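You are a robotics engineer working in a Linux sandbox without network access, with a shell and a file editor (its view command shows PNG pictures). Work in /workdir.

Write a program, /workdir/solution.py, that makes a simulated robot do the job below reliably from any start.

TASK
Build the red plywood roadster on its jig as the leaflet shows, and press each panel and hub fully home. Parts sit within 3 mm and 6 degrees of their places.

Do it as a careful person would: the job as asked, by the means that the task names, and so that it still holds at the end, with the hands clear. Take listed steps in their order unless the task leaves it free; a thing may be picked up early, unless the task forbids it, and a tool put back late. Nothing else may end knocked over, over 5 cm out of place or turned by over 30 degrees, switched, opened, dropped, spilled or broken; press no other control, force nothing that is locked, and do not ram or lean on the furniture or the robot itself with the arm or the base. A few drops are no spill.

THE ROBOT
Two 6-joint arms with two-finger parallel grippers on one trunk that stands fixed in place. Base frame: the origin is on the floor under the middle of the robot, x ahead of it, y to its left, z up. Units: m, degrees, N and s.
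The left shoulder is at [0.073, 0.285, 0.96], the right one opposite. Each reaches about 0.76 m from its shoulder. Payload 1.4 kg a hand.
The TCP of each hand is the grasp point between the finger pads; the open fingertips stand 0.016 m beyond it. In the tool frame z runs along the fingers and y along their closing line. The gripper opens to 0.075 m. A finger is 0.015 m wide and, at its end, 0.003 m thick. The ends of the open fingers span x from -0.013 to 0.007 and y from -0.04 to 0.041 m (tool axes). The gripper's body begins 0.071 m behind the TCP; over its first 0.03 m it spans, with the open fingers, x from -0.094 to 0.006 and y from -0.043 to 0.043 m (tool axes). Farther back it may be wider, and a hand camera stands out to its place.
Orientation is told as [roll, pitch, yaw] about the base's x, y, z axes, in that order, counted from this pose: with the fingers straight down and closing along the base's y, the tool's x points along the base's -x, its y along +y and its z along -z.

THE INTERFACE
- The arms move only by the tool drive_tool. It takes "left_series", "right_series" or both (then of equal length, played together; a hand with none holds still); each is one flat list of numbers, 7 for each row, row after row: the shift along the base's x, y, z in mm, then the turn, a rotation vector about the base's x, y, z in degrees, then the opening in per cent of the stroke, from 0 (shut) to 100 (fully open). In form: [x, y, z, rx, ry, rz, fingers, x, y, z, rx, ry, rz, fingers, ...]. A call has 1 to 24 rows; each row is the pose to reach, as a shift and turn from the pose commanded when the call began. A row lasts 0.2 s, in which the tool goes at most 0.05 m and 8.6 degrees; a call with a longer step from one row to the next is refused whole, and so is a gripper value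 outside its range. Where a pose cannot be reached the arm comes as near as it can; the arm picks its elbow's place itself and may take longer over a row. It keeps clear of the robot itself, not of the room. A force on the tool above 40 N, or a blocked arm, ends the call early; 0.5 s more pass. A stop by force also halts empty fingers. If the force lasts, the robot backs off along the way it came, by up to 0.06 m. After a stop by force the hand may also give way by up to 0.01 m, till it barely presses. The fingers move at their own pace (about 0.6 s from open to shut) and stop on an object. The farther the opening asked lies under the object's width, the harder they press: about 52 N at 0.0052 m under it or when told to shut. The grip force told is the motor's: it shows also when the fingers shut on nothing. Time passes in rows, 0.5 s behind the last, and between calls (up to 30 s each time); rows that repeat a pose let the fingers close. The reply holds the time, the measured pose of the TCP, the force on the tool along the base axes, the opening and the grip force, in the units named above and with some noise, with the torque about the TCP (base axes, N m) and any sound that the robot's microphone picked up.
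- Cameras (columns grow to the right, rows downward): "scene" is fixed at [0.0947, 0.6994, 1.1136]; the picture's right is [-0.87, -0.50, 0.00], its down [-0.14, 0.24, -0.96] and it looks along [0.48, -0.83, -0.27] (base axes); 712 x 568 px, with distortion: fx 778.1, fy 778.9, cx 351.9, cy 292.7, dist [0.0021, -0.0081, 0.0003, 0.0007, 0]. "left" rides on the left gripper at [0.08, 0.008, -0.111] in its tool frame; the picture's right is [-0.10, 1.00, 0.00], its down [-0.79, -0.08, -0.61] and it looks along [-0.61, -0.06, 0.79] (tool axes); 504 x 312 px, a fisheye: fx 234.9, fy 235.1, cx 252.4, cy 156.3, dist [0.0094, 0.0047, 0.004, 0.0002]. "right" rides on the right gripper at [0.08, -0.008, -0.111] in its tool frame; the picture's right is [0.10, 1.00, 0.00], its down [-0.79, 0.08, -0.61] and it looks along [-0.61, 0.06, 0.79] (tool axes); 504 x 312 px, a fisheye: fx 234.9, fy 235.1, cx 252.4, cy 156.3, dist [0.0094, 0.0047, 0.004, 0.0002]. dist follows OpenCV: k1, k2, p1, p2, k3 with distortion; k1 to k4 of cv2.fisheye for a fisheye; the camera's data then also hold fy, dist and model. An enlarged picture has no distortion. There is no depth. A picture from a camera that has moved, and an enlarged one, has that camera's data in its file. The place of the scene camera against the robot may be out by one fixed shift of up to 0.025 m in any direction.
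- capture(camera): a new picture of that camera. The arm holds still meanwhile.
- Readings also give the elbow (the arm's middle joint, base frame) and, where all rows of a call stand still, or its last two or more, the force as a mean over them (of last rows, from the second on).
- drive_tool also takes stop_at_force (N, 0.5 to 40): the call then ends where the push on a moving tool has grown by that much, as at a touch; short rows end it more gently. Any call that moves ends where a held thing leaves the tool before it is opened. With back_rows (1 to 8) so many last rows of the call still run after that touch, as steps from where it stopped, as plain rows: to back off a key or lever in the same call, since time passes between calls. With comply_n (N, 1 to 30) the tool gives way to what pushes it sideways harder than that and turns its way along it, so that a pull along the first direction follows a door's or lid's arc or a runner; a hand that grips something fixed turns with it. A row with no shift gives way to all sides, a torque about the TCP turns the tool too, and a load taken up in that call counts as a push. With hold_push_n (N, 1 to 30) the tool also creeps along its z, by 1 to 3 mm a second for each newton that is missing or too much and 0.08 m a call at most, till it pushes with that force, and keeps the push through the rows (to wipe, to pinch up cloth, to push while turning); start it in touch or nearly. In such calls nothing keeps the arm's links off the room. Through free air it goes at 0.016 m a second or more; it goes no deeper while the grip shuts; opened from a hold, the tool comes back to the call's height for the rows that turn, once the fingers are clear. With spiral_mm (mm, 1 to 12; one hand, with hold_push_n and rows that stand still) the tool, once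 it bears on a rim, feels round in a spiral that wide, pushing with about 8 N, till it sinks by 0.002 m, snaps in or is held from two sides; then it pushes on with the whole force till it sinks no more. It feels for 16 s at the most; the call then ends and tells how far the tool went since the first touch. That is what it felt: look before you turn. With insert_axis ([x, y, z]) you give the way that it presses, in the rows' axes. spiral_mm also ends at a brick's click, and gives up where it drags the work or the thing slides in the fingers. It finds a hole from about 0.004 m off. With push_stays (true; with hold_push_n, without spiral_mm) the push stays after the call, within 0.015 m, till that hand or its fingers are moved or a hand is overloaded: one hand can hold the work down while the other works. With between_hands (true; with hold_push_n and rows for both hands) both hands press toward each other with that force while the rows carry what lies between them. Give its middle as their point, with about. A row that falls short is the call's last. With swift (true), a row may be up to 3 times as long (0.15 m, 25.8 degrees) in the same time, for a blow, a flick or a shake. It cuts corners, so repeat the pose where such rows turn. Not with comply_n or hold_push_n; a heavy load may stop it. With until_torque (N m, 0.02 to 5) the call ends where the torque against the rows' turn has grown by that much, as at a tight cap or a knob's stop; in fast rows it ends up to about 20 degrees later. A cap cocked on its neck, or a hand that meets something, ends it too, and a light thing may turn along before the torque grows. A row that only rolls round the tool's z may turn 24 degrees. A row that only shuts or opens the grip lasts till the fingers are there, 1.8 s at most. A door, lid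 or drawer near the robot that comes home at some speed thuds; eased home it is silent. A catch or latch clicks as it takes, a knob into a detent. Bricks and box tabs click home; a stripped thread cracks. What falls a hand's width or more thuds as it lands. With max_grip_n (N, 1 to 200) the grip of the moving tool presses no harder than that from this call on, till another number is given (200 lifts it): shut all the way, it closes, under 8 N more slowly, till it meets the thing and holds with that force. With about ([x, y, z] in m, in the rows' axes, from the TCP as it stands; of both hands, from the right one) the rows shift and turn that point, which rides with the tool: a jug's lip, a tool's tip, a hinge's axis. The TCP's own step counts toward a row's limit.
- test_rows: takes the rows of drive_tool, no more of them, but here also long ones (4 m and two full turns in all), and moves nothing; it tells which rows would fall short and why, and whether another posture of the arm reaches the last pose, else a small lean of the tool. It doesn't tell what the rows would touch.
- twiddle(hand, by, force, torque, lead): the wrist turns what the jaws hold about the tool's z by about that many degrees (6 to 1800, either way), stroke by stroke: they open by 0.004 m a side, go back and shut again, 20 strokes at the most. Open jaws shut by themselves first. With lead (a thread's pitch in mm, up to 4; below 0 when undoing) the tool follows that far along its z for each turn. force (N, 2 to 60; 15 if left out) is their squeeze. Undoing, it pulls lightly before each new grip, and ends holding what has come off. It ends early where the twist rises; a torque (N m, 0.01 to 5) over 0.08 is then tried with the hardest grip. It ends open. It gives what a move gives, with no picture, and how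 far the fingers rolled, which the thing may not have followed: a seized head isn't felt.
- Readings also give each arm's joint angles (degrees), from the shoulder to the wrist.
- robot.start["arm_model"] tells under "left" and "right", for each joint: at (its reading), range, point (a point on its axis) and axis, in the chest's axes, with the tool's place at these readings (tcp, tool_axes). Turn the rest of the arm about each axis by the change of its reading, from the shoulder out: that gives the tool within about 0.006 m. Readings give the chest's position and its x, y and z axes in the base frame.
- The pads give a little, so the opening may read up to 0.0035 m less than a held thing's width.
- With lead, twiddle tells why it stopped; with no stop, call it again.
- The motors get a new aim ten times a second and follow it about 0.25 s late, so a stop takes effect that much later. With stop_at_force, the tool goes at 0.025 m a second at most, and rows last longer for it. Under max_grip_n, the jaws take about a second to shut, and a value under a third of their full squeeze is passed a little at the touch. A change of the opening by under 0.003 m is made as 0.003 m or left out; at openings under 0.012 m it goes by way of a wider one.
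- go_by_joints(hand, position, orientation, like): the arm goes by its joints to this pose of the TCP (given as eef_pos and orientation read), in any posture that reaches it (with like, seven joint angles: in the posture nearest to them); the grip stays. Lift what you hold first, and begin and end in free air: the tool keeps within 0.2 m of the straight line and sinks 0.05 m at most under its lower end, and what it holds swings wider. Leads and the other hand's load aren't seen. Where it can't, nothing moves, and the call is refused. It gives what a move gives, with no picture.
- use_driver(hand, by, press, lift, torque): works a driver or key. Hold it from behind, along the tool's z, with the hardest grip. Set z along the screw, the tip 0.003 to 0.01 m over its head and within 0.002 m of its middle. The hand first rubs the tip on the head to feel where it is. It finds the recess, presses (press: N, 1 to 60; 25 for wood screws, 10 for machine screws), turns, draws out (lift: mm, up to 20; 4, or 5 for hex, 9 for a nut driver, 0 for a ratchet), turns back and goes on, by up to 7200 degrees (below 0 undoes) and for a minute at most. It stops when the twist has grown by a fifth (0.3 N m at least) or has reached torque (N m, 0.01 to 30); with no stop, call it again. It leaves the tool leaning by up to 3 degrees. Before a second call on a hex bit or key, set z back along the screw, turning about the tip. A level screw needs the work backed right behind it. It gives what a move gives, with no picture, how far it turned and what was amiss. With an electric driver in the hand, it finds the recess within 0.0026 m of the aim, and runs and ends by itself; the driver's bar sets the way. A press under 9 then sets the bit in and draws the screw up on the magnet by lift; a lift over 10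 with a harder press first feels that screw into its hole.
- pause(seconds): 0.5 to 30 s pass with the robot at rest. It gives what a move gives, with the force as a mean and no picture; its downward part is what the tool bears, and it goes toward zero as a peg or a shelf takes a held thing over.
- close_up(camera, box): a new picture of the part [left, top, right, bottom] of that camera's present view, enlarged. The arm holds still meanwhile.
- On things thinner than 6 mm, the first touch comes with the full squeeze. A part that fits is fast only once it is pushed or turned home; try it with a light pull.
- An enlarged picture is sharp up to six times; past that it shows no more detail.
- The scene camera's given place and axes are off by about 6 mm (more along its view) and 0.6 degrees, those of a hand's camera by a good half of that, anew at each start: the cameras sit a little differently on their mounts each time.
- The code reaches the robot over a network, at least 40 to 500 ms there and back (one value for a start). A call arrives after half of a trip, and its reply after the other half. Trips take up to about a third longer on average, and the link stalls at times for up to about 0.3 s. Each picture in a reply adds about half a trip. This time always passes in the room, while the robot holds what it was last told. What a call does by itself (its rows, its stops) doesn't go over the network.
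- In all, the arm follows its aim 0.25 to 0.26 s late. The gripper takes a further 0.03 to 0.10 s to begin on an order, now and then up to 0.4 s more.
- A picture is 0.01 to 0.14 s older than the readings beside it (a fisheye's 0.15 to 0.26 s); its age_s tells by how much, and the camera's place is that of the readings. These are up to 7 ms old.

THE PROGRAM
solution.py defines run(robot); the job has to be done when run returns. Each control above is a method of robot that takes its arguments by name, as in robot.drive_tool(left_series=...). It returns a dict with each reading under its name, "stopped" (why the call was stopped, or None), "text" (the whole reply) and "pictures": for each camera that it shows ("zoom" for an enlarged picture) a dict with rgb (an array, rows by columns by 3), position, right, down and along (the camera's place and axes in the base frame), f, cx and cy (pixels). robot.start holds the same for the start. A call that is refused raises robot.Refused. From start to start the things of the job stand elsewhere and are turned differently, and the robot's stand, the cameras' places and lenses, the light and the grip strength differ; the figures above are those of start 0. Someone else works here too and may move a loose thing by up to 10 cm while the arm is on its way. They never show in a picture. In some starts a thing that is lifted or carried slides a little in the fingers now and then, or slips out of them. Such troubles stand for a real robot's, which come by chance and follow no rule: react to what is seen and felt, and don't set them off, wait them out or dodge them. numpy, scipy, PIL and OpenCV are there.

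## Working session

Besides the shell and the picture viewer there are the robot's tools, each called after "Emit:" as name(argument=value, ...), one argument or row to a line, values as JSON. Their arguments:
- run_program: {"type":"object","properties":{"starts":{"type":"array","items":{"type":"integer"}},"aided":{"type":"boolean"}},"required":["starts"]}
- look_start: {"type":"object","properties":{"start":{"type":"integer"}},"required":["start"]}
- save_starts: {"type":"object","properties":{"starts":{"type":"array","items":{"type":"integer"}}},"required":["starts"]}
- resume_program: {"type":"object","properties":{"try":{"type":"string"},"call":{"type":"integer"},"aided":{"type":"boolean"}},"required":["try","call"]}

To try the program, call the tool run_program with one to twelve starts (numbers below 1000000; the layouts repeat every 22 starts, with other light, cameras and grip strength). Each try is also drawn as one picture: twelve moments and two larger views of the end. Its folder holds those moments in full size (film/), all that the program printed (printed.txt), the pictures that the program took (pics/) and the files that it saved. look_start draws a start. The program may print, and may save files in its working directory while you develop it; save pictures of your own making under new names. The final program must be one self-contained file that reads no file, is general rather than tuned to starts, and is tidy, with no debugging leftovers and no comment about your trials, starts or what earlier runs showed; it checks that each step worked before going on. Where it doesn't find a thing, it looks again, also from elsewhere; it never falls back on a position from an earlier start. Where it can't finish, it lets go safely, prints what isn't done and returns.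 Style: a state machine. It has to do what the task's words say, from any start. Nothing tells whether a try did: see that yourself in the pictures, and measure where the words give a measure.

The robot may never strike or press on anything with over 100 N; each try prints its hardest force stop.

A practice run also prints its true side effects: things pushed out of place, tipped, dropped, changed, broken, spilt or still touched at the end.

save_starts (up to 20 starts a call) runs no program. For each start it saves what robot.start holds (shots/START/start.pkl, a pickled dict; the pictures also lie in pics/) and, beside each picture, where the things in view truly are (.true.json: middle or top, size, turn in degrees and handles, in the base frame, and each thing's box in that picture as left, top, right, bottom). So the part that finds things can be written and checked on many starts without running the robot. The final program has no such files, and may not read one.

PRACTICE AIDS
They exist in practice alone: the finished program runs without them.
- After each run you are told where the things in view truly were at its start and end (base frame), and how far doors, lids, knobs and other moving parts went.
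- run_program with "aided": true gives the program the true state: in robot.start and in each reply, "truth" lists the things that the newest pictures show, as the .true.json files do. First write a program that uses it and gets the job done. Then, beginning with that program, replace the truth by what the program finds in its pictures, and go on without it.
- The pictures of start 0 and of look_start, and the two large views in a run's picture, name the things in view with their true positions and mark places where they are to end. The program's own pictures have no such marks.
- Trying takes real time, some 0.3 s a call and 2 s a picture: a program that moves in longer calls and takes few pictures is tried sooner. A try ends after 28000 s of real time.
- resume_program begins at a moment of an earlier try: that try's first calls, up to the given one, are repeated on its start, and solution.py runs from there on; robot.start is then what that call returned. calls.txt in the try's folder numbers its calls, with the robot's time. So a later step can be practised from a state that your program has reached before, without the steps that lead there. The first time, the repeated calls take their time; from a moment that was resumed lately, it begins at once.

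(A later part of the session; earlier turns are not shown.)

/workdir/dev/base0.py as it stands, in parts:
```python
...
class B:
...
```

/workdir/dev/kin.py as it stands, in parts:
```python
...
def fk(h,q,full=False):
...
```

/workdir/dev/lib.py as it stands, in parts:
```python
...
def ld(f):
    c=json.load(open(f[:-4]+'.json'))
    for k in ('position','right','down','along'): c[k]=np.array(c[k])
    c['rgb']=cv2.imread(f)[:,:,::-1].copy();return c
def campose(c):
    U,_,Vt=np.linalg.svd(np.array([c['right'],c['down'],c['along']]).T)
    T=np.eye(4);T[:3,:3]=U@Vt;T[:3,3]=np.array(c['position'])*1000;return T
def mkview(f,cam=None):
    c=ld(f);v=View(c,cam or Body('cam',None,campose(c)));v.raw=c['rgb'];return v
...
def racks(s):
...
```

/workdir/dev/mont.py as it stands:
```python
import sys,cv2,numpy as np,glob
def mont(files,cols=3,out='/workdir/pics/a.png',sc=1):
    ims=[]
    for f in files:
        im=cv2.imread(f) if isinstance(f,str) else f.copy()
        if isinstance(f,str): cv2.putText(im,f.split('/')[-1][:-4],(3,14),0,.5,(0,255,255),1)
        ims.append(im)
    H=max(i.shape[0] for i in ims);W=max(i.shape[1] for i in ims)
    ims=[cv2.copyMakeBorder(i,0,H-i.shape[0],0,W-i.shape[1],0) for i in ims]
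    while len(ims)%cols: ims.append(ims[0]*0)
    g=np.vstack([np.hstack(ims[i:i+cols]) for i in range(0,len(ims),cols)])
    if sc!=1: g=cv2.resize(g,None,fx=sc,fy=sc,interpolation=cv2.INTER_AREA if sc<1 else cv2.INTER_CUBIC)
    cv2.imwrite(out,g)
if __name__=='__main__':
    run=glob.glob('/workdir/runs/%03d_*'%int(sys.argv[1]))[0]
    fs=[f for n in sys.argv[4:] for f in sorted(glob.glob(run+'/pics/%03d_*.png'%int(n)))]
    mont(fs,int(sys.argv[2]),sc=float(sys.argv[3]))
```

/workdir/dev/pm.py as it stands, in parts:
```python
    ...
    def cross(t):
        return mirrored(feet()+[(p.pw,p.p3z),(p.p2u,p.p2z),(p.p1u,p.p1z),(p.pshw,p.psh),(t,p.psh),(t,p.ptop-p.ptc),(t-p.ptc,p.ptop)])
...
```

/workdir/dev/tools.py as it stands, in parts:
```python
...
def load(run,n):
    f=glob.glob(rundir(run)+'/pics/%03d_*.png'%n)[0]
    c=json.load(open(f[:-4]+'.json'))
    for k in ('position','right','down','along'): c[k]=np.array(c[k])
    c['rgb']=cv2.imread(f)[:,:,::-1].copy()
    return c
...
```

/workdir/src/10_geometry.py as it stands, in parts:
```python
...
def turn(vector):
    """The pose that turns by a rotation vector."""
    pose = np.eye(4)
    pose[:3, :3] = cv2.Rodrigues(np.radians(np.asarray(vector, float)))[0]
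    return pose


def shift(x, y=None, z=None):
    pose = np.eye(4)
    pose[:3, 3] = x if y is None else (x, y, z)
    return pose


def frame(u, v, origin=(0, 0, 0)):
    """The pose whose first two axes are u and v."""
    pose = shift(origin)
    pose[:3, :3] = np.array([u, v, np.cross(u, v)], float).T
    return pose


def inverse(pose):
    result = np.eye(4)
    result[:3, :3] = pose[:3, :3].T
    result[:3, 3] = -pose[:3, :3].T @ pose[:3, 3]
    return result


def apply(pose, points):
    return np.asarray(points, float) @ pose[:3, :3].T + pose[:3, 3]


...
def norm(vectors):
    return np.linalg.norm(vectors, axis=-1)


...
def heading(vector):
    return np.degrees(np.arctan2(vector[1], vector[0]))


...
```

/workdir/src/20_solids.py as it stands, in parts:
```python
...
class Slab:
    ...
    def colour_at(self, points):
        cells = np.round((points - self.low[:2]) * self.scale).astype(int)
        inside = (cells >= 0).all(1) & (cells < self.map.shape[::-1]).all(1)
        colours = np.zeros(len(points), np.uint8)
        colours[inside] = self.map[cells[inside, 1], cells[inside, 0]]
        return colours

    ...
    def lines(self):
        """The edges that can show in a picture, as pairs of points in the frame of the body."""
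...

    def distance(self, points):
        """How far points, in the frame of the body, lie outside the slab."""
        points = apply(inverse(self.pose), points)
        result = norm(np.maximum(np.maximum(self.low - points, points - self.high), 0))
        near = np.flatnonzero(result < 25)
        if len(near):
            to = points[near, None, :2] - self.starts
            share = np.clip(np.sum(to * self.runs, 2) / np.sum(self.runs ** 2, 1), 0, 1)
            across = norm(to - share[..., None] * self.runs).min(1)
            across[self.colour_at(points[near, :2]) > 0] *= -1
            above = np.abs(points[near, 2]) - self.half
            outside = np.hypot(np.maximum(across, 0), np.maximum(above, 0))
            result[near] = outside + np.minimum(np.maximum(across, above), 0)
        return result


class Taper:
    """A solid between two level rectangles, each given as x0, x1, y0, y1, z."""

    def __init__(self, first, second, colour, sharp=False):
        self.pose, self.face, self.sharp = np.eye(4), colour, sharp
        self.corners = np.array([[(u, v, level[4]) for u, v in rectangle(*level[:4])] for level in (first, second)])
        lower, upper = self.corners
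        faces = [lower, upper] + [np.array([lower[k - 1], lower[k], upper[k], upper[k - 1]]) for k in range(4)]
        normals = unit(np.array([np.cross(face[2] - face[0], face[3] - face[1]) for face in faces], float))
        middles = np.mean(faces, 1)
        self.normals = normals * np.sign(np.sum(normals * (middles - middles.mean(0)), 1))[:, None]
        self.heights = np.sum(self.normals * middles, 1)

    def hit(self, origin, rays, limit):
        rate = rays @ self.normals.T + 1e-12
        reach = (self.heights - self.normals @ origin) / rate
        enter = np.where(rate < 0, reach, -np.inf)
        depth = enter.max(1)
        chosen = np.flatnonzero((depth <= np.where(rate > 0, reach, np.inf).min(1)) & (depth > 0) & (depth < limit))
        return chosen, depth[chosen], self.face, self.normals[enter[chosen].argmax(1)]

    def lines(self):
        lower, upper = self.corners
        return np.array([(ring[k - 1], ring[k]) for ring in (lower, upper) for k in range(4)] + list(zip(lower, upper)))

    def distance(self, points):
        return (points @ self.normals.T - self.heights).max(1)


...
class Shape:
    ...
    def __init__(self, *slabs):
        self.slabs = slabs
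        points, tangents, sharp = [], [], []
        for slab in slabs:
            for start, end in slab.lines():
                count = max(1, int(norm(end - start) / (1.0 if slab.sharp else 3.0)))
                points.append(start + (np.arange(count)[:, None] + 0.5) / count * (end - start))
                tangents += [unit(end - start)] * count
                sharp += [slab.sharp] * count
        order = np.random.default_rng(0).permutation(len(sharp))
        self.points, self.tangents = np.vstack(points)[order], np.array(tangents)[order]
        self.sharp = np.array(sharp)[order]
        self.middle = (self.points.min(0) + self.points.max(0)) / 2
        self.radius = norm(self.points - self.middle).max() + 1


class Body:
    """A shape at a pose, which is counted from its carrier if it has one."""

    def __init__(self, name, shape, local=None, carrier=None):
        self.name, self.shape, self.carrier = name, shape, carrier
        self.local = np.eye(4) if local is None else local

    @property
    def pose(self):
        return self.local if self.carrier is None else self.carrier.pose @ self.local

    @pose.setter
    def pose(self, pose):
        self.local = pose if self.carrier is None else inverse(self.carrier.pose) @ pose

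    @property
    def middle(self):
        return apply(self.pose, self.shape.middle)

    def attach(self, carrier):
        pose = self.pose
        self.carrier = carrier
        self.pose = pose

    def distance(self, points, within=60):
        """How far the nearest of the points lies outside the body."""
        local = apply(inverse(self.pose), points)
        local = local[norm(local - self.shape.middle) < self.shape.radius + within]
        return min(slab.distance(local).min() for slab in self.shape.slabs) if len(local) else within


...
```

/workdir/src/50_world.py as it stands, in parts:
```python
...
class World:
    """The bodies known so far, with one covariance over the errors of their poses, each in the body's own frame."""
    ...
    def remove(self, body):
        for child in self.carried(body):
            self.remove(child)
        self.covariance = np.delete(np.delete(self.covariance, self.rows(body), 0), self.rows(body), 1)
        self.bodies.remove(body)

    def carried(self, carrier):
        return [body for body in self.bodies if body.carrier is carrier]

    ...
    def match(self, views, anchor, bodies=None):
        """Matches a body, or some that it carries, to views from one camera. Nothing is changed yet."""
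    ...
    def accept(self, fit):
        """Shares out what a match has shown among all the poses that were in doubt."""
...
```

View /workdir/pics/a.png

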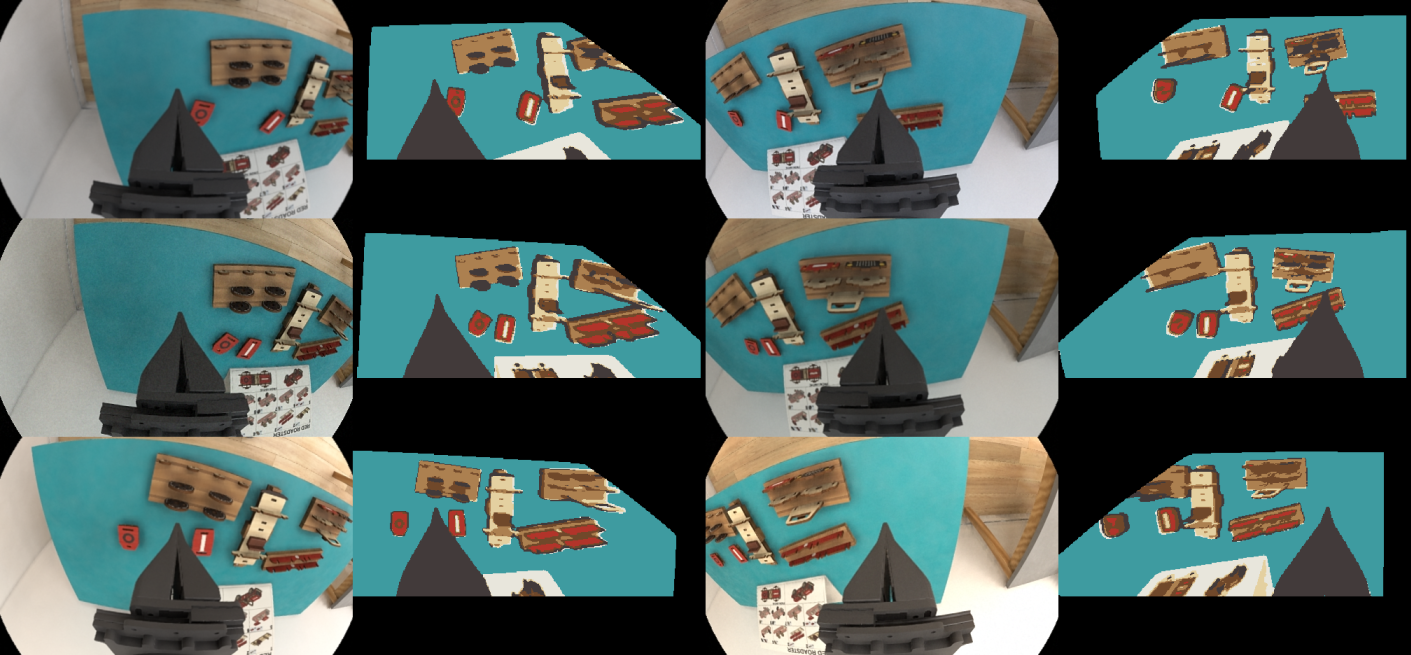

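```bash
cd /workdir/dev; cat > s3.py <<'EOF'
from s2 import *
out={}
for s in range(20):
    R=racks(s);W=World();B=[]
    for k in POCKETS:
        b=W.add(Body(k,SHAPES[k],R[k]),.5,.1);B.append(b)
        for kk,l in POCKETS[k]: W.add(Body(kk,SHAPES[kk],l,b))
    f=f'/workdir/shots/{s}/pics/000_scene.png'
    v=mkview(f,W.add(Body('cam',None,campose(ld(f))),14,.7));qs=[]
    for b in (B[1],B[0],B[2]):
        fit=W.match([v],b,[b]+W.carried(b));qs.append(round(float(fit.quality),2))
        if fit.quality>.45: W.accept(fit)
    mid=(R['panel rack'][1,3]+R['wheel rack'][1,3])/2;res=[]
    for dy in (0,-25,25):
      for x in (480,520):
        b=W.add(Body('c',SHAPES['chassis'],shift(x,mid+dy,766)),(15,15,.5),(.1,.1,3));fit=W.match([v],b);W.remove(b)
        res.append((fit.quality,v.camera.pose@fit.seen))
      if max(r[0] for r in res)>.6: break
    q,p=max(res,key=lambda r:r[0]);R['chassis']=shift(p[0,3],p[1,3],766)@turn(heading(p[:,0])*Z);out[s]=R
    print(s,qs,round(q,2),' | '.join('%s %d %d %d'%(k.split()[0][:5],*T[:2,3].round(),round(heading(T[:,0]))) for k,T in R.items()),flush=True)
pickle.dump(out,open('layouts.pkl','wb'))
EOF
python3 s3.py
```

```text
0 [0.85, 0.83, 0.86] 0.85 side 599 190 16 | panel 447 194 -8 | wheel 417 -275 1 | engin 678 -229 -21 | rear 543 -265 23 | chass 508 -51 0
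1 [0.84, 0.82, 0.79] 0.86 side 639 294 12 | panel 438 310 7 | wheel 433 -155 7 | engin 667 -96 -16 | rear 704 -195 -18 | chass 508 100 0
2 [0.82, 0.7, 0.7] 0.81 side 670 362 6 | panel 479 412 1 | wheel 479 -139 -6 | engin 671 -82 -37 | rear 740 -218 -23 | chass 558 100 0
3 [0.83, 0.69, 0.86] 0.82 side 558 194 26 | panel 381 151 -10 | wheel 383 -324 -10 | engin 523 -329 -19 | rear 607 -444 -26 | chass 458 -101 0
4 [0.8, 0.86, 0.79] 0.83 side 553 378 5 | panel 418 379 -6 | wheel 433 -208 0 | engin 658 -114 16 | rear 602 -249 36 | chass 509 98 0
5 [0.75, 0.67, 0.66] 0.86 side 589 110 13 | panel 412 154 1 | wheel 424 -284 -5 | engin 569 -245 7 | rear 585 -448 1 | chass 508 -99 0
6 [0.79, 0.72, 0.89] 0.84 side 663 216 -11 | panel 492 246 -8 | wheel 463 -244 3 | engin 615 -179 -19 | rear 744 -300 -35 | chass 558 -1 0
7 [0.77, 0.73, 0.68] 0.81 side 688 245 3 | panel 477 220 6 | wheel 459 -249 0 | engin 601 -169 24 | rear 647 -345 22 | chass 558 0 0
8 [0.8, 0.6, 0.53] 0.82 side 574 96 3 | panel 430 203 11 | wheel 420 -285 -7 | engin 624 -276 21 | rear 690 -395 -5 | chass 508 -100 0
9 [0.82, 0.75, 0.83] 0.84 side 654 384 4 | panel 444 301 10 | wheel 430 -139 9 | engin 618 -5 -25 | rear 588 -256 -11 | chass 509 99 0
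10 [0.7, 0.6, 0.46] 0.44 side 583 312 -15 | panel 426 186 6 | wheel 435 -202 -10 | engin 687 -154 -10 | rear 576 -241 25 | chass 507 0 0
11 [0.77, 0.69, 0.74] 0.85 side 585 221 8 | panel 391 188 -8 | wheel 354 -272 -1 | engin 524 -155 -22 | rear 590 -382 -21 | chass 458 -50 0
12 [0.83, 0.67, 0.47] 0.86 side 575 190 -1 | panel 406 308 3 | wheel 439 -201 2 | engin 604 -158 -8 | rear 604 -327 3 | chass 508 1 0
13 [0.83, 0.81, 0.87] 0.83 side 660 379 -4 | panel 446 331 -1 | wheel 437 -114 7 | engin 654 -19 -34 | rear 610 -114 3 | chass 508 100 0
14 [0.81, 0.56, 0.43] 0.83 side 606 279 16 | panel 446 266 -8 | wheel 430 -142 13 | engin 638 -73 -7 | rear 629 -167 -26 | chass 508 48 0
15 [0.65, 0.66, 0.79] 0.87 side 614 408 6 | panel 442 267 1 | wheel 416 -159 4 | engin 560 -30 -28 | rear 556 -149 32 | chass 508 100 0
16 [0.73, 0.68, 0.77] 0.82 side 626 163 -3 | panel 434 193 0 | wheel 439 -391 -5 | engin 585 -223 -20 | rear 588 -327 10 | chass 508 -99 0
17 [0.7, 0.55, 0.83] 0.83 side 554 308 21 | panel 370 360 -9 | wheel 389 -226 9 | engin 558 -130 32 | rear 528 -312 14 | chass 458 48 0
18 [0.77, 0.81, 0.85] 0.81 side 642 191 -2 | panel 506 308 -2 | wheel 491 -255 8 | engin 636 -135 22 | rear 757 -286 -8 | chass 558 -1 0
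19 [0.75, 0.72, 0.82] 0.8 side 698 128 -5 | panel 488 114 -8 | wheel 498 -326 2 | engin 688 -217 25 | rear 714 -330 -7 | chass 558 -101 0
```

```bash
cd /workdir; cat > src/55_kinematics.py <<'EOF'
# -------------------------------------------------------------------------------------------------------- kinematics

SIDES = {"left": 1, "right": -1}
LOWEST, HIGHEST = np.array([-148, -88, 2, -88, 2, -118.0]), np.array([173, 118, 175, 88, 178, 118.0])
SHOULDER, UPPER_ARM, FOREARM, WRIST, TOOL = np.array([60, 300, 960.0]), 264, (245, 0, 60), 74, (166.3, 0, -44)
STRAIGHT = np.degrees(np.arctan2(FOREARM[2], FOREARM[0]))
FLANGE = frame(-Z, Y, TOOL)
DOWN = frame(-X, Y)


def links(side, joints):
    """The poses of an arm's six joints, and of its TCP."""
    swing = shift(SHOULDER * (1, side, 1)) @ turn(-side * joints[0] * Z)
    shoulder = swing @ shift(20, 0, 0) @ turn(joints[1] * Y)
    elbow = shoulder @ shift(0, 0, UPPER_ARM) @ turn((joints[2] - 90) * Y)
    pitch = elbow @ shift(FOREARM) @ turn(joints[3] * Y)
    yaw = pitch @ shift(WRIST, 0, 0) @ turn(side * (joints[4] - 90) * Z)
    roll = yaw @ turn(-side * joints[5] * X)
    return np.array([swing, shoulder, elbow, pitch, yaw, roll, roll @ FLANGE])


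def forward(side, joints):
    return links(side, joints)[-1]


def jacobian(side, joints, point):
    """The shift of a point that rides with the tool, and its turn, for one degree of each joint."""
    poses = links(side, joints)[:6]
    axes = poses[np.arange(6), :3, [2, 1, 1, 1, 2, 0]] * np.array([-side, 1, 1, 1, side, -side])[:, None]
    return np.c_[np.radians(np.cross(axes, point - poses[:, :3, 3])), axes].T


def backward(side, poses):
    """The joints for one pose or many, NaN where the arm is too short."""
    across, along, position = poses[..., :3, 0], poses[..., :3, 2], poses[..., :3, 3]
    x, y, z = np.moveaxis(position - TOOL[0] * along + TOOL[2] * across - SHOULDER * (1, side, 1), -1, 0)
    swing = np.arctan2(y, x)
    out = np.stack([np.cos(swing), np.sin(swing), 0 * swing], -1)
    aside = np.cross(Z, out)
    yaw = np.arcsin(np.clip(np.sum(along * aside, -1), -1, 1))
    pitch = (np.arctan2(-along[..., 2], np.sum(along * out, -1)) + np.pi / 2) % (2 * np.pi) - np.pi / 2
    radius, height = np.hypot(x, y) - 20 - WRIST * np.cos(pitch), z + WRIST * np.sin(pitch)
    length = norm(FOREARM)
    cosine = (radius ** 2 + height ** 2 - UPPER_ARM ** 2 - length ** 2) / (2 * UPPER_ARM * length)
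    bend = np.arccos(np.where(np.abs(cosine) < 1, cosine, np.nan))
    lean = np.arctan2(radius, height) - np.arctan2(length * np.sin(bend), UPPER_ARM + length * cosine)
    up = out * np.sin(pitch)[..., None] + Z * np.cos(pitch)[..., None]
    roll = np.arctan2(np.sum(poses[..., :3, 1] * up, -1), -np.sum(across * up, -1))
    joints = np.stack([-side * swing, lean, bend, pitch - lean - bend, side * yaw, -side * roll], -1)
    return np.degrees(joints) + (0, 0, STRAIGHT, 90 - STRAIGHT, 90, 0)


def slack(joints):
    """How many degrees the joints are from a limit, a stretched elbow or a folded wrist."""
    margins = np.minimum(joints - LOWEST, HIGHEST - joints) - (0, 0, STRAIGHT + 4, 0, 10, 0)
    return np.nan_to_num(margins.min(-1), nan=-99)
EOF
cat > dev/k1.py <<'EOF'
from lib import *
import kin
rng=np.random.default_rng(0)
for h,s in SIDES.items():
  for i in range(3):
    q=rng.uniform([-40,0,30,-50,40,-100],[60,60,110,60,140,100]);T=forward(s,q);p,R,J,_=kin.fk(h,q,True)
    Jn=jacobian(s,q,T[:3,3]);J[:3]*=np.pi/180
    print(abs(T[:3,3]-p).max()<1e-6,abs(T[:3,:3]-R).max()<1e-6,abs(backward(s,T)-q).max()<1e-6,abs(Jn-J).max()<1e-6)
# tailboard etc: min tilt with tips 6 beyond the contact
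for nm,c in (('tail',(103,0,48)),('wall',(46,0,48)),('deck',(76,0,47)),('rwheel',(70,52,28)),('rhub',(70,60,17))):
  for jx,jy in ((558,0),(558,50),(558,100),(508,0),(508,100)):
    o=[]
    for t in range(20,75,5):
        T=shift(jx+c[0],jy*(1 if c[1]==0 else -1)+c[1],766+c[2])@turn(-t*Y)@DOWN@shift(0,0,-10)
        q=backward(1,T);o.append('%d:%s'%(t,'-' if np.isnan(q[2]) else '%.0f'%(q[2]-STRAIGHT)))
    print(nm,jx,jy,' '.join(o))
EOF
cd dev; python3 k1.py
```

```text
True True True True
True True True True
True True True True
True True True True
True True True True
True True True True
tail 558 0 20:- 25:- 30:- 35:- 40:- 45:- 50:20 55:35 60:45 65:52 70:57
tail 558 50 20:- 25:- 30:- 35:- 40:- 45:28 50:42 55:51 60:58 65:64 70:68
tail 558 100 20:- 25:- 30:- 35:- 40:30 45:44 50:53 55:61 60:68 65:73 70:77
tail 508 0 20:- 25:- 30:- 35:- 40:27 45:41 50:50 55:58 60:64 65:70 70:74
tail 508 100 20:- 25:10 30:34 35:47 40:57 45:66 50:73 55:79 60:84 65:88 70:92
wall 558 0 20:- 25:- 30:- 35:9 40:32 45:44 50:53 55:61 60:67 65:72 70:76
wall 558 50 20:- 25:- 30:20 35:37 40:49 45:58 50:66 55:72 60:78 65:82 70:86
wall 558 100 20:- 25:21 30:39 35:51 40:60 45:68 50:75 55:81 60:86 65:90 70:94
wall 508 0 20:- 25:15 30:34 35:46 40:56 45:63 50:70 55:76 60:81 65:85 70:89
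wall 508 100 20:41 25:53 30:62 35:70 40:77 45:84 50:90 55:95 60:100 65:103 70:106
deck 558 0 20:- 25:- 30:- 35:- 40:- 45:26 50:40 55:49 60:56 65:62 70:67
deck 558 50 20:- 25:- 30:- 35:9 40:33 45:45 50:54 55:62 60:68 65:73 70:77
deck 558 100 20:- 25:- 30:10 35:34 40:47 45:57 50:65 55:71 60:77 65:82 70:85
deck 508 0 20:- 25:- 30:- 35:30 40:43 45:53 50:61 55:67 60:73 65:77 70:81
deck 508 100 20:18 25:37 30:49 35:59 40:68 45:75 50:81 55:87 60:92 65:96 70:99
rwheel 558 0 20:- 25:- 30:- 35:23 40:39 45:50 50:58 55:65 60:71 65:75 70:79
rwheel 558 50 20:- 25:- 30:- 35:- 40:14 45:33 50:44 55:53 60:59 65:65 70:69
rwheel 558 100 20:- 25:- 30:- 35:- 40:- 45:- 50:21 55:35 60:44 65:50 70:55
rwheel 508 0 20:- 25:27 30:42 35:53 40:61 45:69 50:75 55:81 60:86 65:89 70:92
rwheel 508 100 20:- 25:- 30:- 35:- 40:26 45:39 50:49 55:56 60:62 65:67 70:71
rhub 558 0 20:- 25:- 30:- 35:28 40:42 45:52 50:60 55:67 60:72 65:77 70:80
rhub 558 50 20:- 25:- 30:- 35:- 40:22 45:37 50:47 55:55 60:61 65:66 70:70
rhub 558 100 20:- 25:- 30:- 35:- 40:- 45:- 50:27 55:38 60:47 65:53 70:57
rhub 508 0 20:3 25:32 30:45 35:55 40:64 45:71 50:77 55:82 60:87 65:91 70:93
rhub 508 100 20:- 25:- 30:- 35:12 40:32 45:43 50:52 55:59 60:64 65:69 70:72
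```

```bash
cd /workdir; grep -h -i "short\|stopp" runs/*/printed.txt | cut -c1-700 | head -8; python3 - <<'EOF'
import pickle,glob
seen=set()
for f in glob.glob('/workdir/runs/*/log.pkl'):
    for l in pickle.load(open(f,'rb')):
        t=l['r'].get('text','');k=(l['kind'],''.join(c for c in t.split('time:')[0][:90] if not c.isdigit()))
        if k not in seen: seen.add(k);print(l['kind'],l['r'].get('stopped'),repr(t[:420]));last=l
print(last['r'].keys())
d=pickle.load(open('/workdir/shots/0/start.pkl','rb'));print({k:v for k,v in d['pictures']['left'].items() if k!='rgb'})
EOF
```

```text
dict_keys(['stopped', 'text', 'time', 'left_eef_pos', 'left_orientation', 'left_force', 'left_torque', 'left_grip_width', 'left_grasp_force', 'left_joint angles', 'left_elbow', 'right_eef_pos', 'right_orientation', 'right_force', 'right_torque', 'right_grip_width', 'right_grasp_force', 'right_joint angles', 'right_elbow', 'chest position', 'chest axes', 'truth', 'pictures', 'arm_model'])
left hand out of reach, approached as far as the arm can: row 1 (row 1: joint 4 at its end (1 is at the shoulder); short by 0.019 m and 2.0 degrees)
chest axes: [[1.0, 0.0, 0.0], [0.0, 1.0, 0.0], [0.0, 0.0, 1.0]] dict_keys(['stopped', 'text', 'time', 'left_eef_pos', 'left_orientation', 'left_force', 'left_torque', 'left_grip_width', 'left_grasp_force', 'left_joint angles', 'left_elbow', 'left hand out of reach, approached as far as the arm can', 'right_eef_pos', 'right_orientation', 'right_force', 'right_torque', 'right_grip_width', 'right_grasp_force', 'right_joint angles', 'right_elbow', "left joints allow a turn about the tool's z of", 'chest position', 'chest axes', 'pictures', 'real']) dict_keys([])
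taken dict_keys(['stopped', 'text', 'taken', 'pictures'])
go None 'time: 1.1\nleft_eef_pos: [0.2748, 0.0128, 0.9767]\nleft_orientation: [-0.4, -1.4, -1.1]\nleft_force: [-0.4, 0.5, 0.2]\nleft_torque: [0.02, 0.0, -0.01]\nleft_grip_width: 0.0749\nleft_grasp_force: 0.0\nleft_joint angles: [48.4, 24.7, 0.0, 74.9, 79.2, 90.7, 47.3]\nleft_elbow: [0.1471, 0.2019, 1.2]\nright_eef_pos: [0.3931, -0.3422, 0.9997]\nright_orientation: [-0.1, -2.1, 0.9]\nright_force: [-6.1, 1.0, -3.1]\nright_torque: [-0.01, -'
drive None 'time: 2.7\nleft_eef_pos: [0.2747, 0.0128, 0.9767]\nleft_orientation: [-0.4, -1.4, -1.1]\nleft_force: [-0.9, -1.2, 0.1]\nleft_mean force: [0.17, 0.25, 0.14]\nleft_torque: [-0.01, 0.01, 0.0]\nleft_grip_width: 0.0749\nleft_grasp_force: 0.1\nleft_joint angles: [48.4, 24.7, 0.0, 74.9, 79.2, 90.7, 47.3]\nleft_elbow: [0.1471, 0.2019, 1.2]\nright_eef_pos: [0.3881, -0.3411, 1.0013]\nright_orientation: [0.1, -0.9, 0.5]\nright_force: [-6.2'
cap None 'taken'
zoom None '2.06 times; it has an f, cx and cy of its own'
p None 'time: 52.1\nleft_eef_pos: [0.4178, 0.1998, 0.8937]\nleft_orientation: [2.3, -7.8, 0.7]\nleft_force: [-0.7, 1.2, 1.2]\nleft_mean force: [-0.06, 0.69, 1.05]\nleft_torque: [-0.07, -0.05, -0.09]\nleft_grip_width: 0.0749\nleft_grasp_force: 0.1\nleft_joint angles: [15.7, 26.8, 0.0, 90.2, 56.1, 94.4, 16.3]\nleft_elbow: [0.194, 0.262, 1.1959]\nright_eef_pos: [0.2189, -0.5076, 0.9731]\nright_orientation: [0.1, 0.7, -0.7]\nright_force: [-'
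dict_keys(['stopped', 'text', 'time', 'left_eef_pos', 'left_orientation', 'left_force', 'left_mean force', 'left_torque', 'left_grip_width', 'left_grasp_force', 'left_joint angles', 'left_elbow', 'right_eef_pos', 'right_orientation', 'right_force', 'right_mean force', 'right_torque', 'right_grip_width', 'right_grasp_force', 'right_joint angles', 'right_elbow', 'chest position', 'chest axes'])
{'position': array([0.1917, 0.0287, 1.111 ]), 'right': array([ 0.1175,  0.9931, -0.0065]), 'down': array([ 0.7712, -0.0871,  0.6307]), 'along': array([ 0.6258, -0.079 , -0.776 ]), 'f': 234.9, 'cx': 252.4, 'cy': 156.3, 'fy': 235.1, 'dist': array([0.0094, 0.0047, 0.004 , 0.0002]), 'model': 'fisheye', 'age_s': 0.19}
```

```bash
cd /workdir; python3 - <<'EOF'
p='src/20_solids.py';s=open(p).read()
s=s.replace("""        points, tangents, sharp = [], [], []
        for slab in slabs:
            for start, end in slab.lines():
""","""        points, tangents, sharp, probes = [], [], [], []
        for slab in slabs:
            for start, end in slab.lines():
                probes.append(np.linspace(start, end, 2 + int(norm(end - start) / 4)))
""")
s=s.replace("""        self.sharp = np.array(sharp)[order]
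""","""        self.sharp, probes = np.array(sharp)[order], np.vstack(probes)
        self.probes = probes[np.unique(probes // 2, axis=0, return_index=True)[1]]
""")
s=s.replace('''    def distance(self, points, within=60):
        """How far the nearest of the points lies outside the body."""
        local = apply(inverse(self.pose), points)
        local = local[norm(local - self.shape.middle) < self.shape.radius + within]
        return min(slab.distance(local).min() for slab in self.shape.slabs) if len(local) else within
''','''    @property
    def probes(self):
        return apply(self.pose, self.shape.probes)

    def distance(self, points, within):
        """How far the nearest of the points lies outside the body, up to a limit."""
        local = apply(inverse(self.pose), points)
        local = local[(np.abs(local - self.shape.middle) < self.shape.extent + within).all(1)]
        return min(slab.distance(local, within) for slab in self.shape.slabs) if len(local) else within


def clearance(bodies, others, within=10.0):
    """The least gap between two groups of bodies, up to a limit."""
    for other in others:
        near = [body for body in bodies
                if norm(body.middle - other.middle) < body.shape.radius + other.shape.radius + within]
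        if near and within > 0:
            within = other.distance(np.vstack([body.probes for body in near]), within)
            within = min(body.distance(other.probes, within) for body in near) if other.name != "table" else within
    return within
''')
s=s.replace("""        self.radius = norm(self.points - self.middle).max() + 1
""","""        self.radius, self.extent = norm(self.points - self.middle).max() + 1, self.points.max(0) - self.middle
""")
old=s[s.index("    def distance(self, points):\n        \"\"\"How far points"):s.index("class Taper")]
s=s.replace(old,'''    def distance(self, points, within):
        """How far the nearest of some points, in the frame of the body, lies outside the slab, up to a limit."""
        points = apply(inverse(self.pose), points)
        points = points[np.maximum(self.low - points, points - self.high).max(1) < max(within, 0)]
        if not len(points):
            return within
        to = points[:, None, :2] - self.starts
        share = np.clip(np.sum(to * self.runs, 2) / np.sum(self.runs ** 2, 1), 0, 1)
        across = norm(to - share[..., None] * self.runs).min(1)
        across[self.colour_at(points[:, :2]) > 0] *= -1
        above = np.abs(points[:, 2]) - self.half
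        outside = np.hypot(np.maximum(across, 0), np.maximum(above, 0))
        return min(within, (outside + np.minimum(np.maximum(across, above), 0)).min())


''')
s=s.replace("""    def distance(self, points):
        return (points @ self.normals.T - self.heights).max(1)
""","""    def distance(self, points, within):
        return min(within, (points @ self.normals.T - self.heights).max(1).min())
""")
open(p,'w').write(s)
EOF
python3 dev/mont.py 9 1 1 0 >/dev/null 2>&1; ls runs/009_start15/pics | grep png | tr '\n' ' '; cat dev/e6.py | head -40
```

```text
def pin(c,P):
    v=np.array(P)-c['position']*1000;x,y,z=v@c['right'],v@c['down'],v@c['along']
    return c['cx']+c['f']*x/z,c['cy']+c['f']*y/z
def run(robot):
    b=B(robot)
    sc=robot.start['pictures']['scene']
    go(b,'right',np.array([260,-470,990.]),R0)
    go(b,'left',np.array([200,470,990.]),R0)
    for t,w in (([490,80,780],85),([614,408,770],90),([445,270,770],80),([425,-170,770],80),([558,-90,757],70)):
        u,v=pin(sc,t);print(u,v)
        b.zoom('scene',[u-w*1.25,v-w,u+w*1.25,v+w])
    V=[('left',[480,80,780],230,62,-30,[[400,80,780],[470,80,780],[560,80,780]],70),
       ('left',[480,80,780],250,45,-70,[[420,80,780],[550,80,780]],65),
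       ('left',[400,80,780],190,35,-15,[[410,80,780]],75),
       ('left',[600,410,770],250,45,5,[[605,320,770],[593,400,770],[585,490,770]],55),
       ('left',[440,270,780],250,50,0,[[420,320,780],[420,215,780]],60),
       ('right',[420,-170,770],220,45,0,[[420,-110,775],[420,-220,760]],65),
       ('right',[556,-149,757],220,55,10,[[556,-149,757]],55),
       ('right',[560,-30,757],240,50,30,[[560,-30,757]],55),
       ('right',[480,80,780],260,42,65,[[420,80,780],[550,80,780]],65),
       ]
    last='left'
    for h,t,dist,el,az,ts,w in V:
        if h!=last: go(b,last,np.array([300,300*SIDE[last],970.]),R0)
        if h!=last or t is V[0][1]: b.rel(h,[0,0,0],g=0,hold=3)
        last=h
        p,R=viewpose(h,t,dist,el,az);print(b.n,h,p.round())
        if go(b,h,p,R): shot(b,h,ts,w)
    b.save()
```

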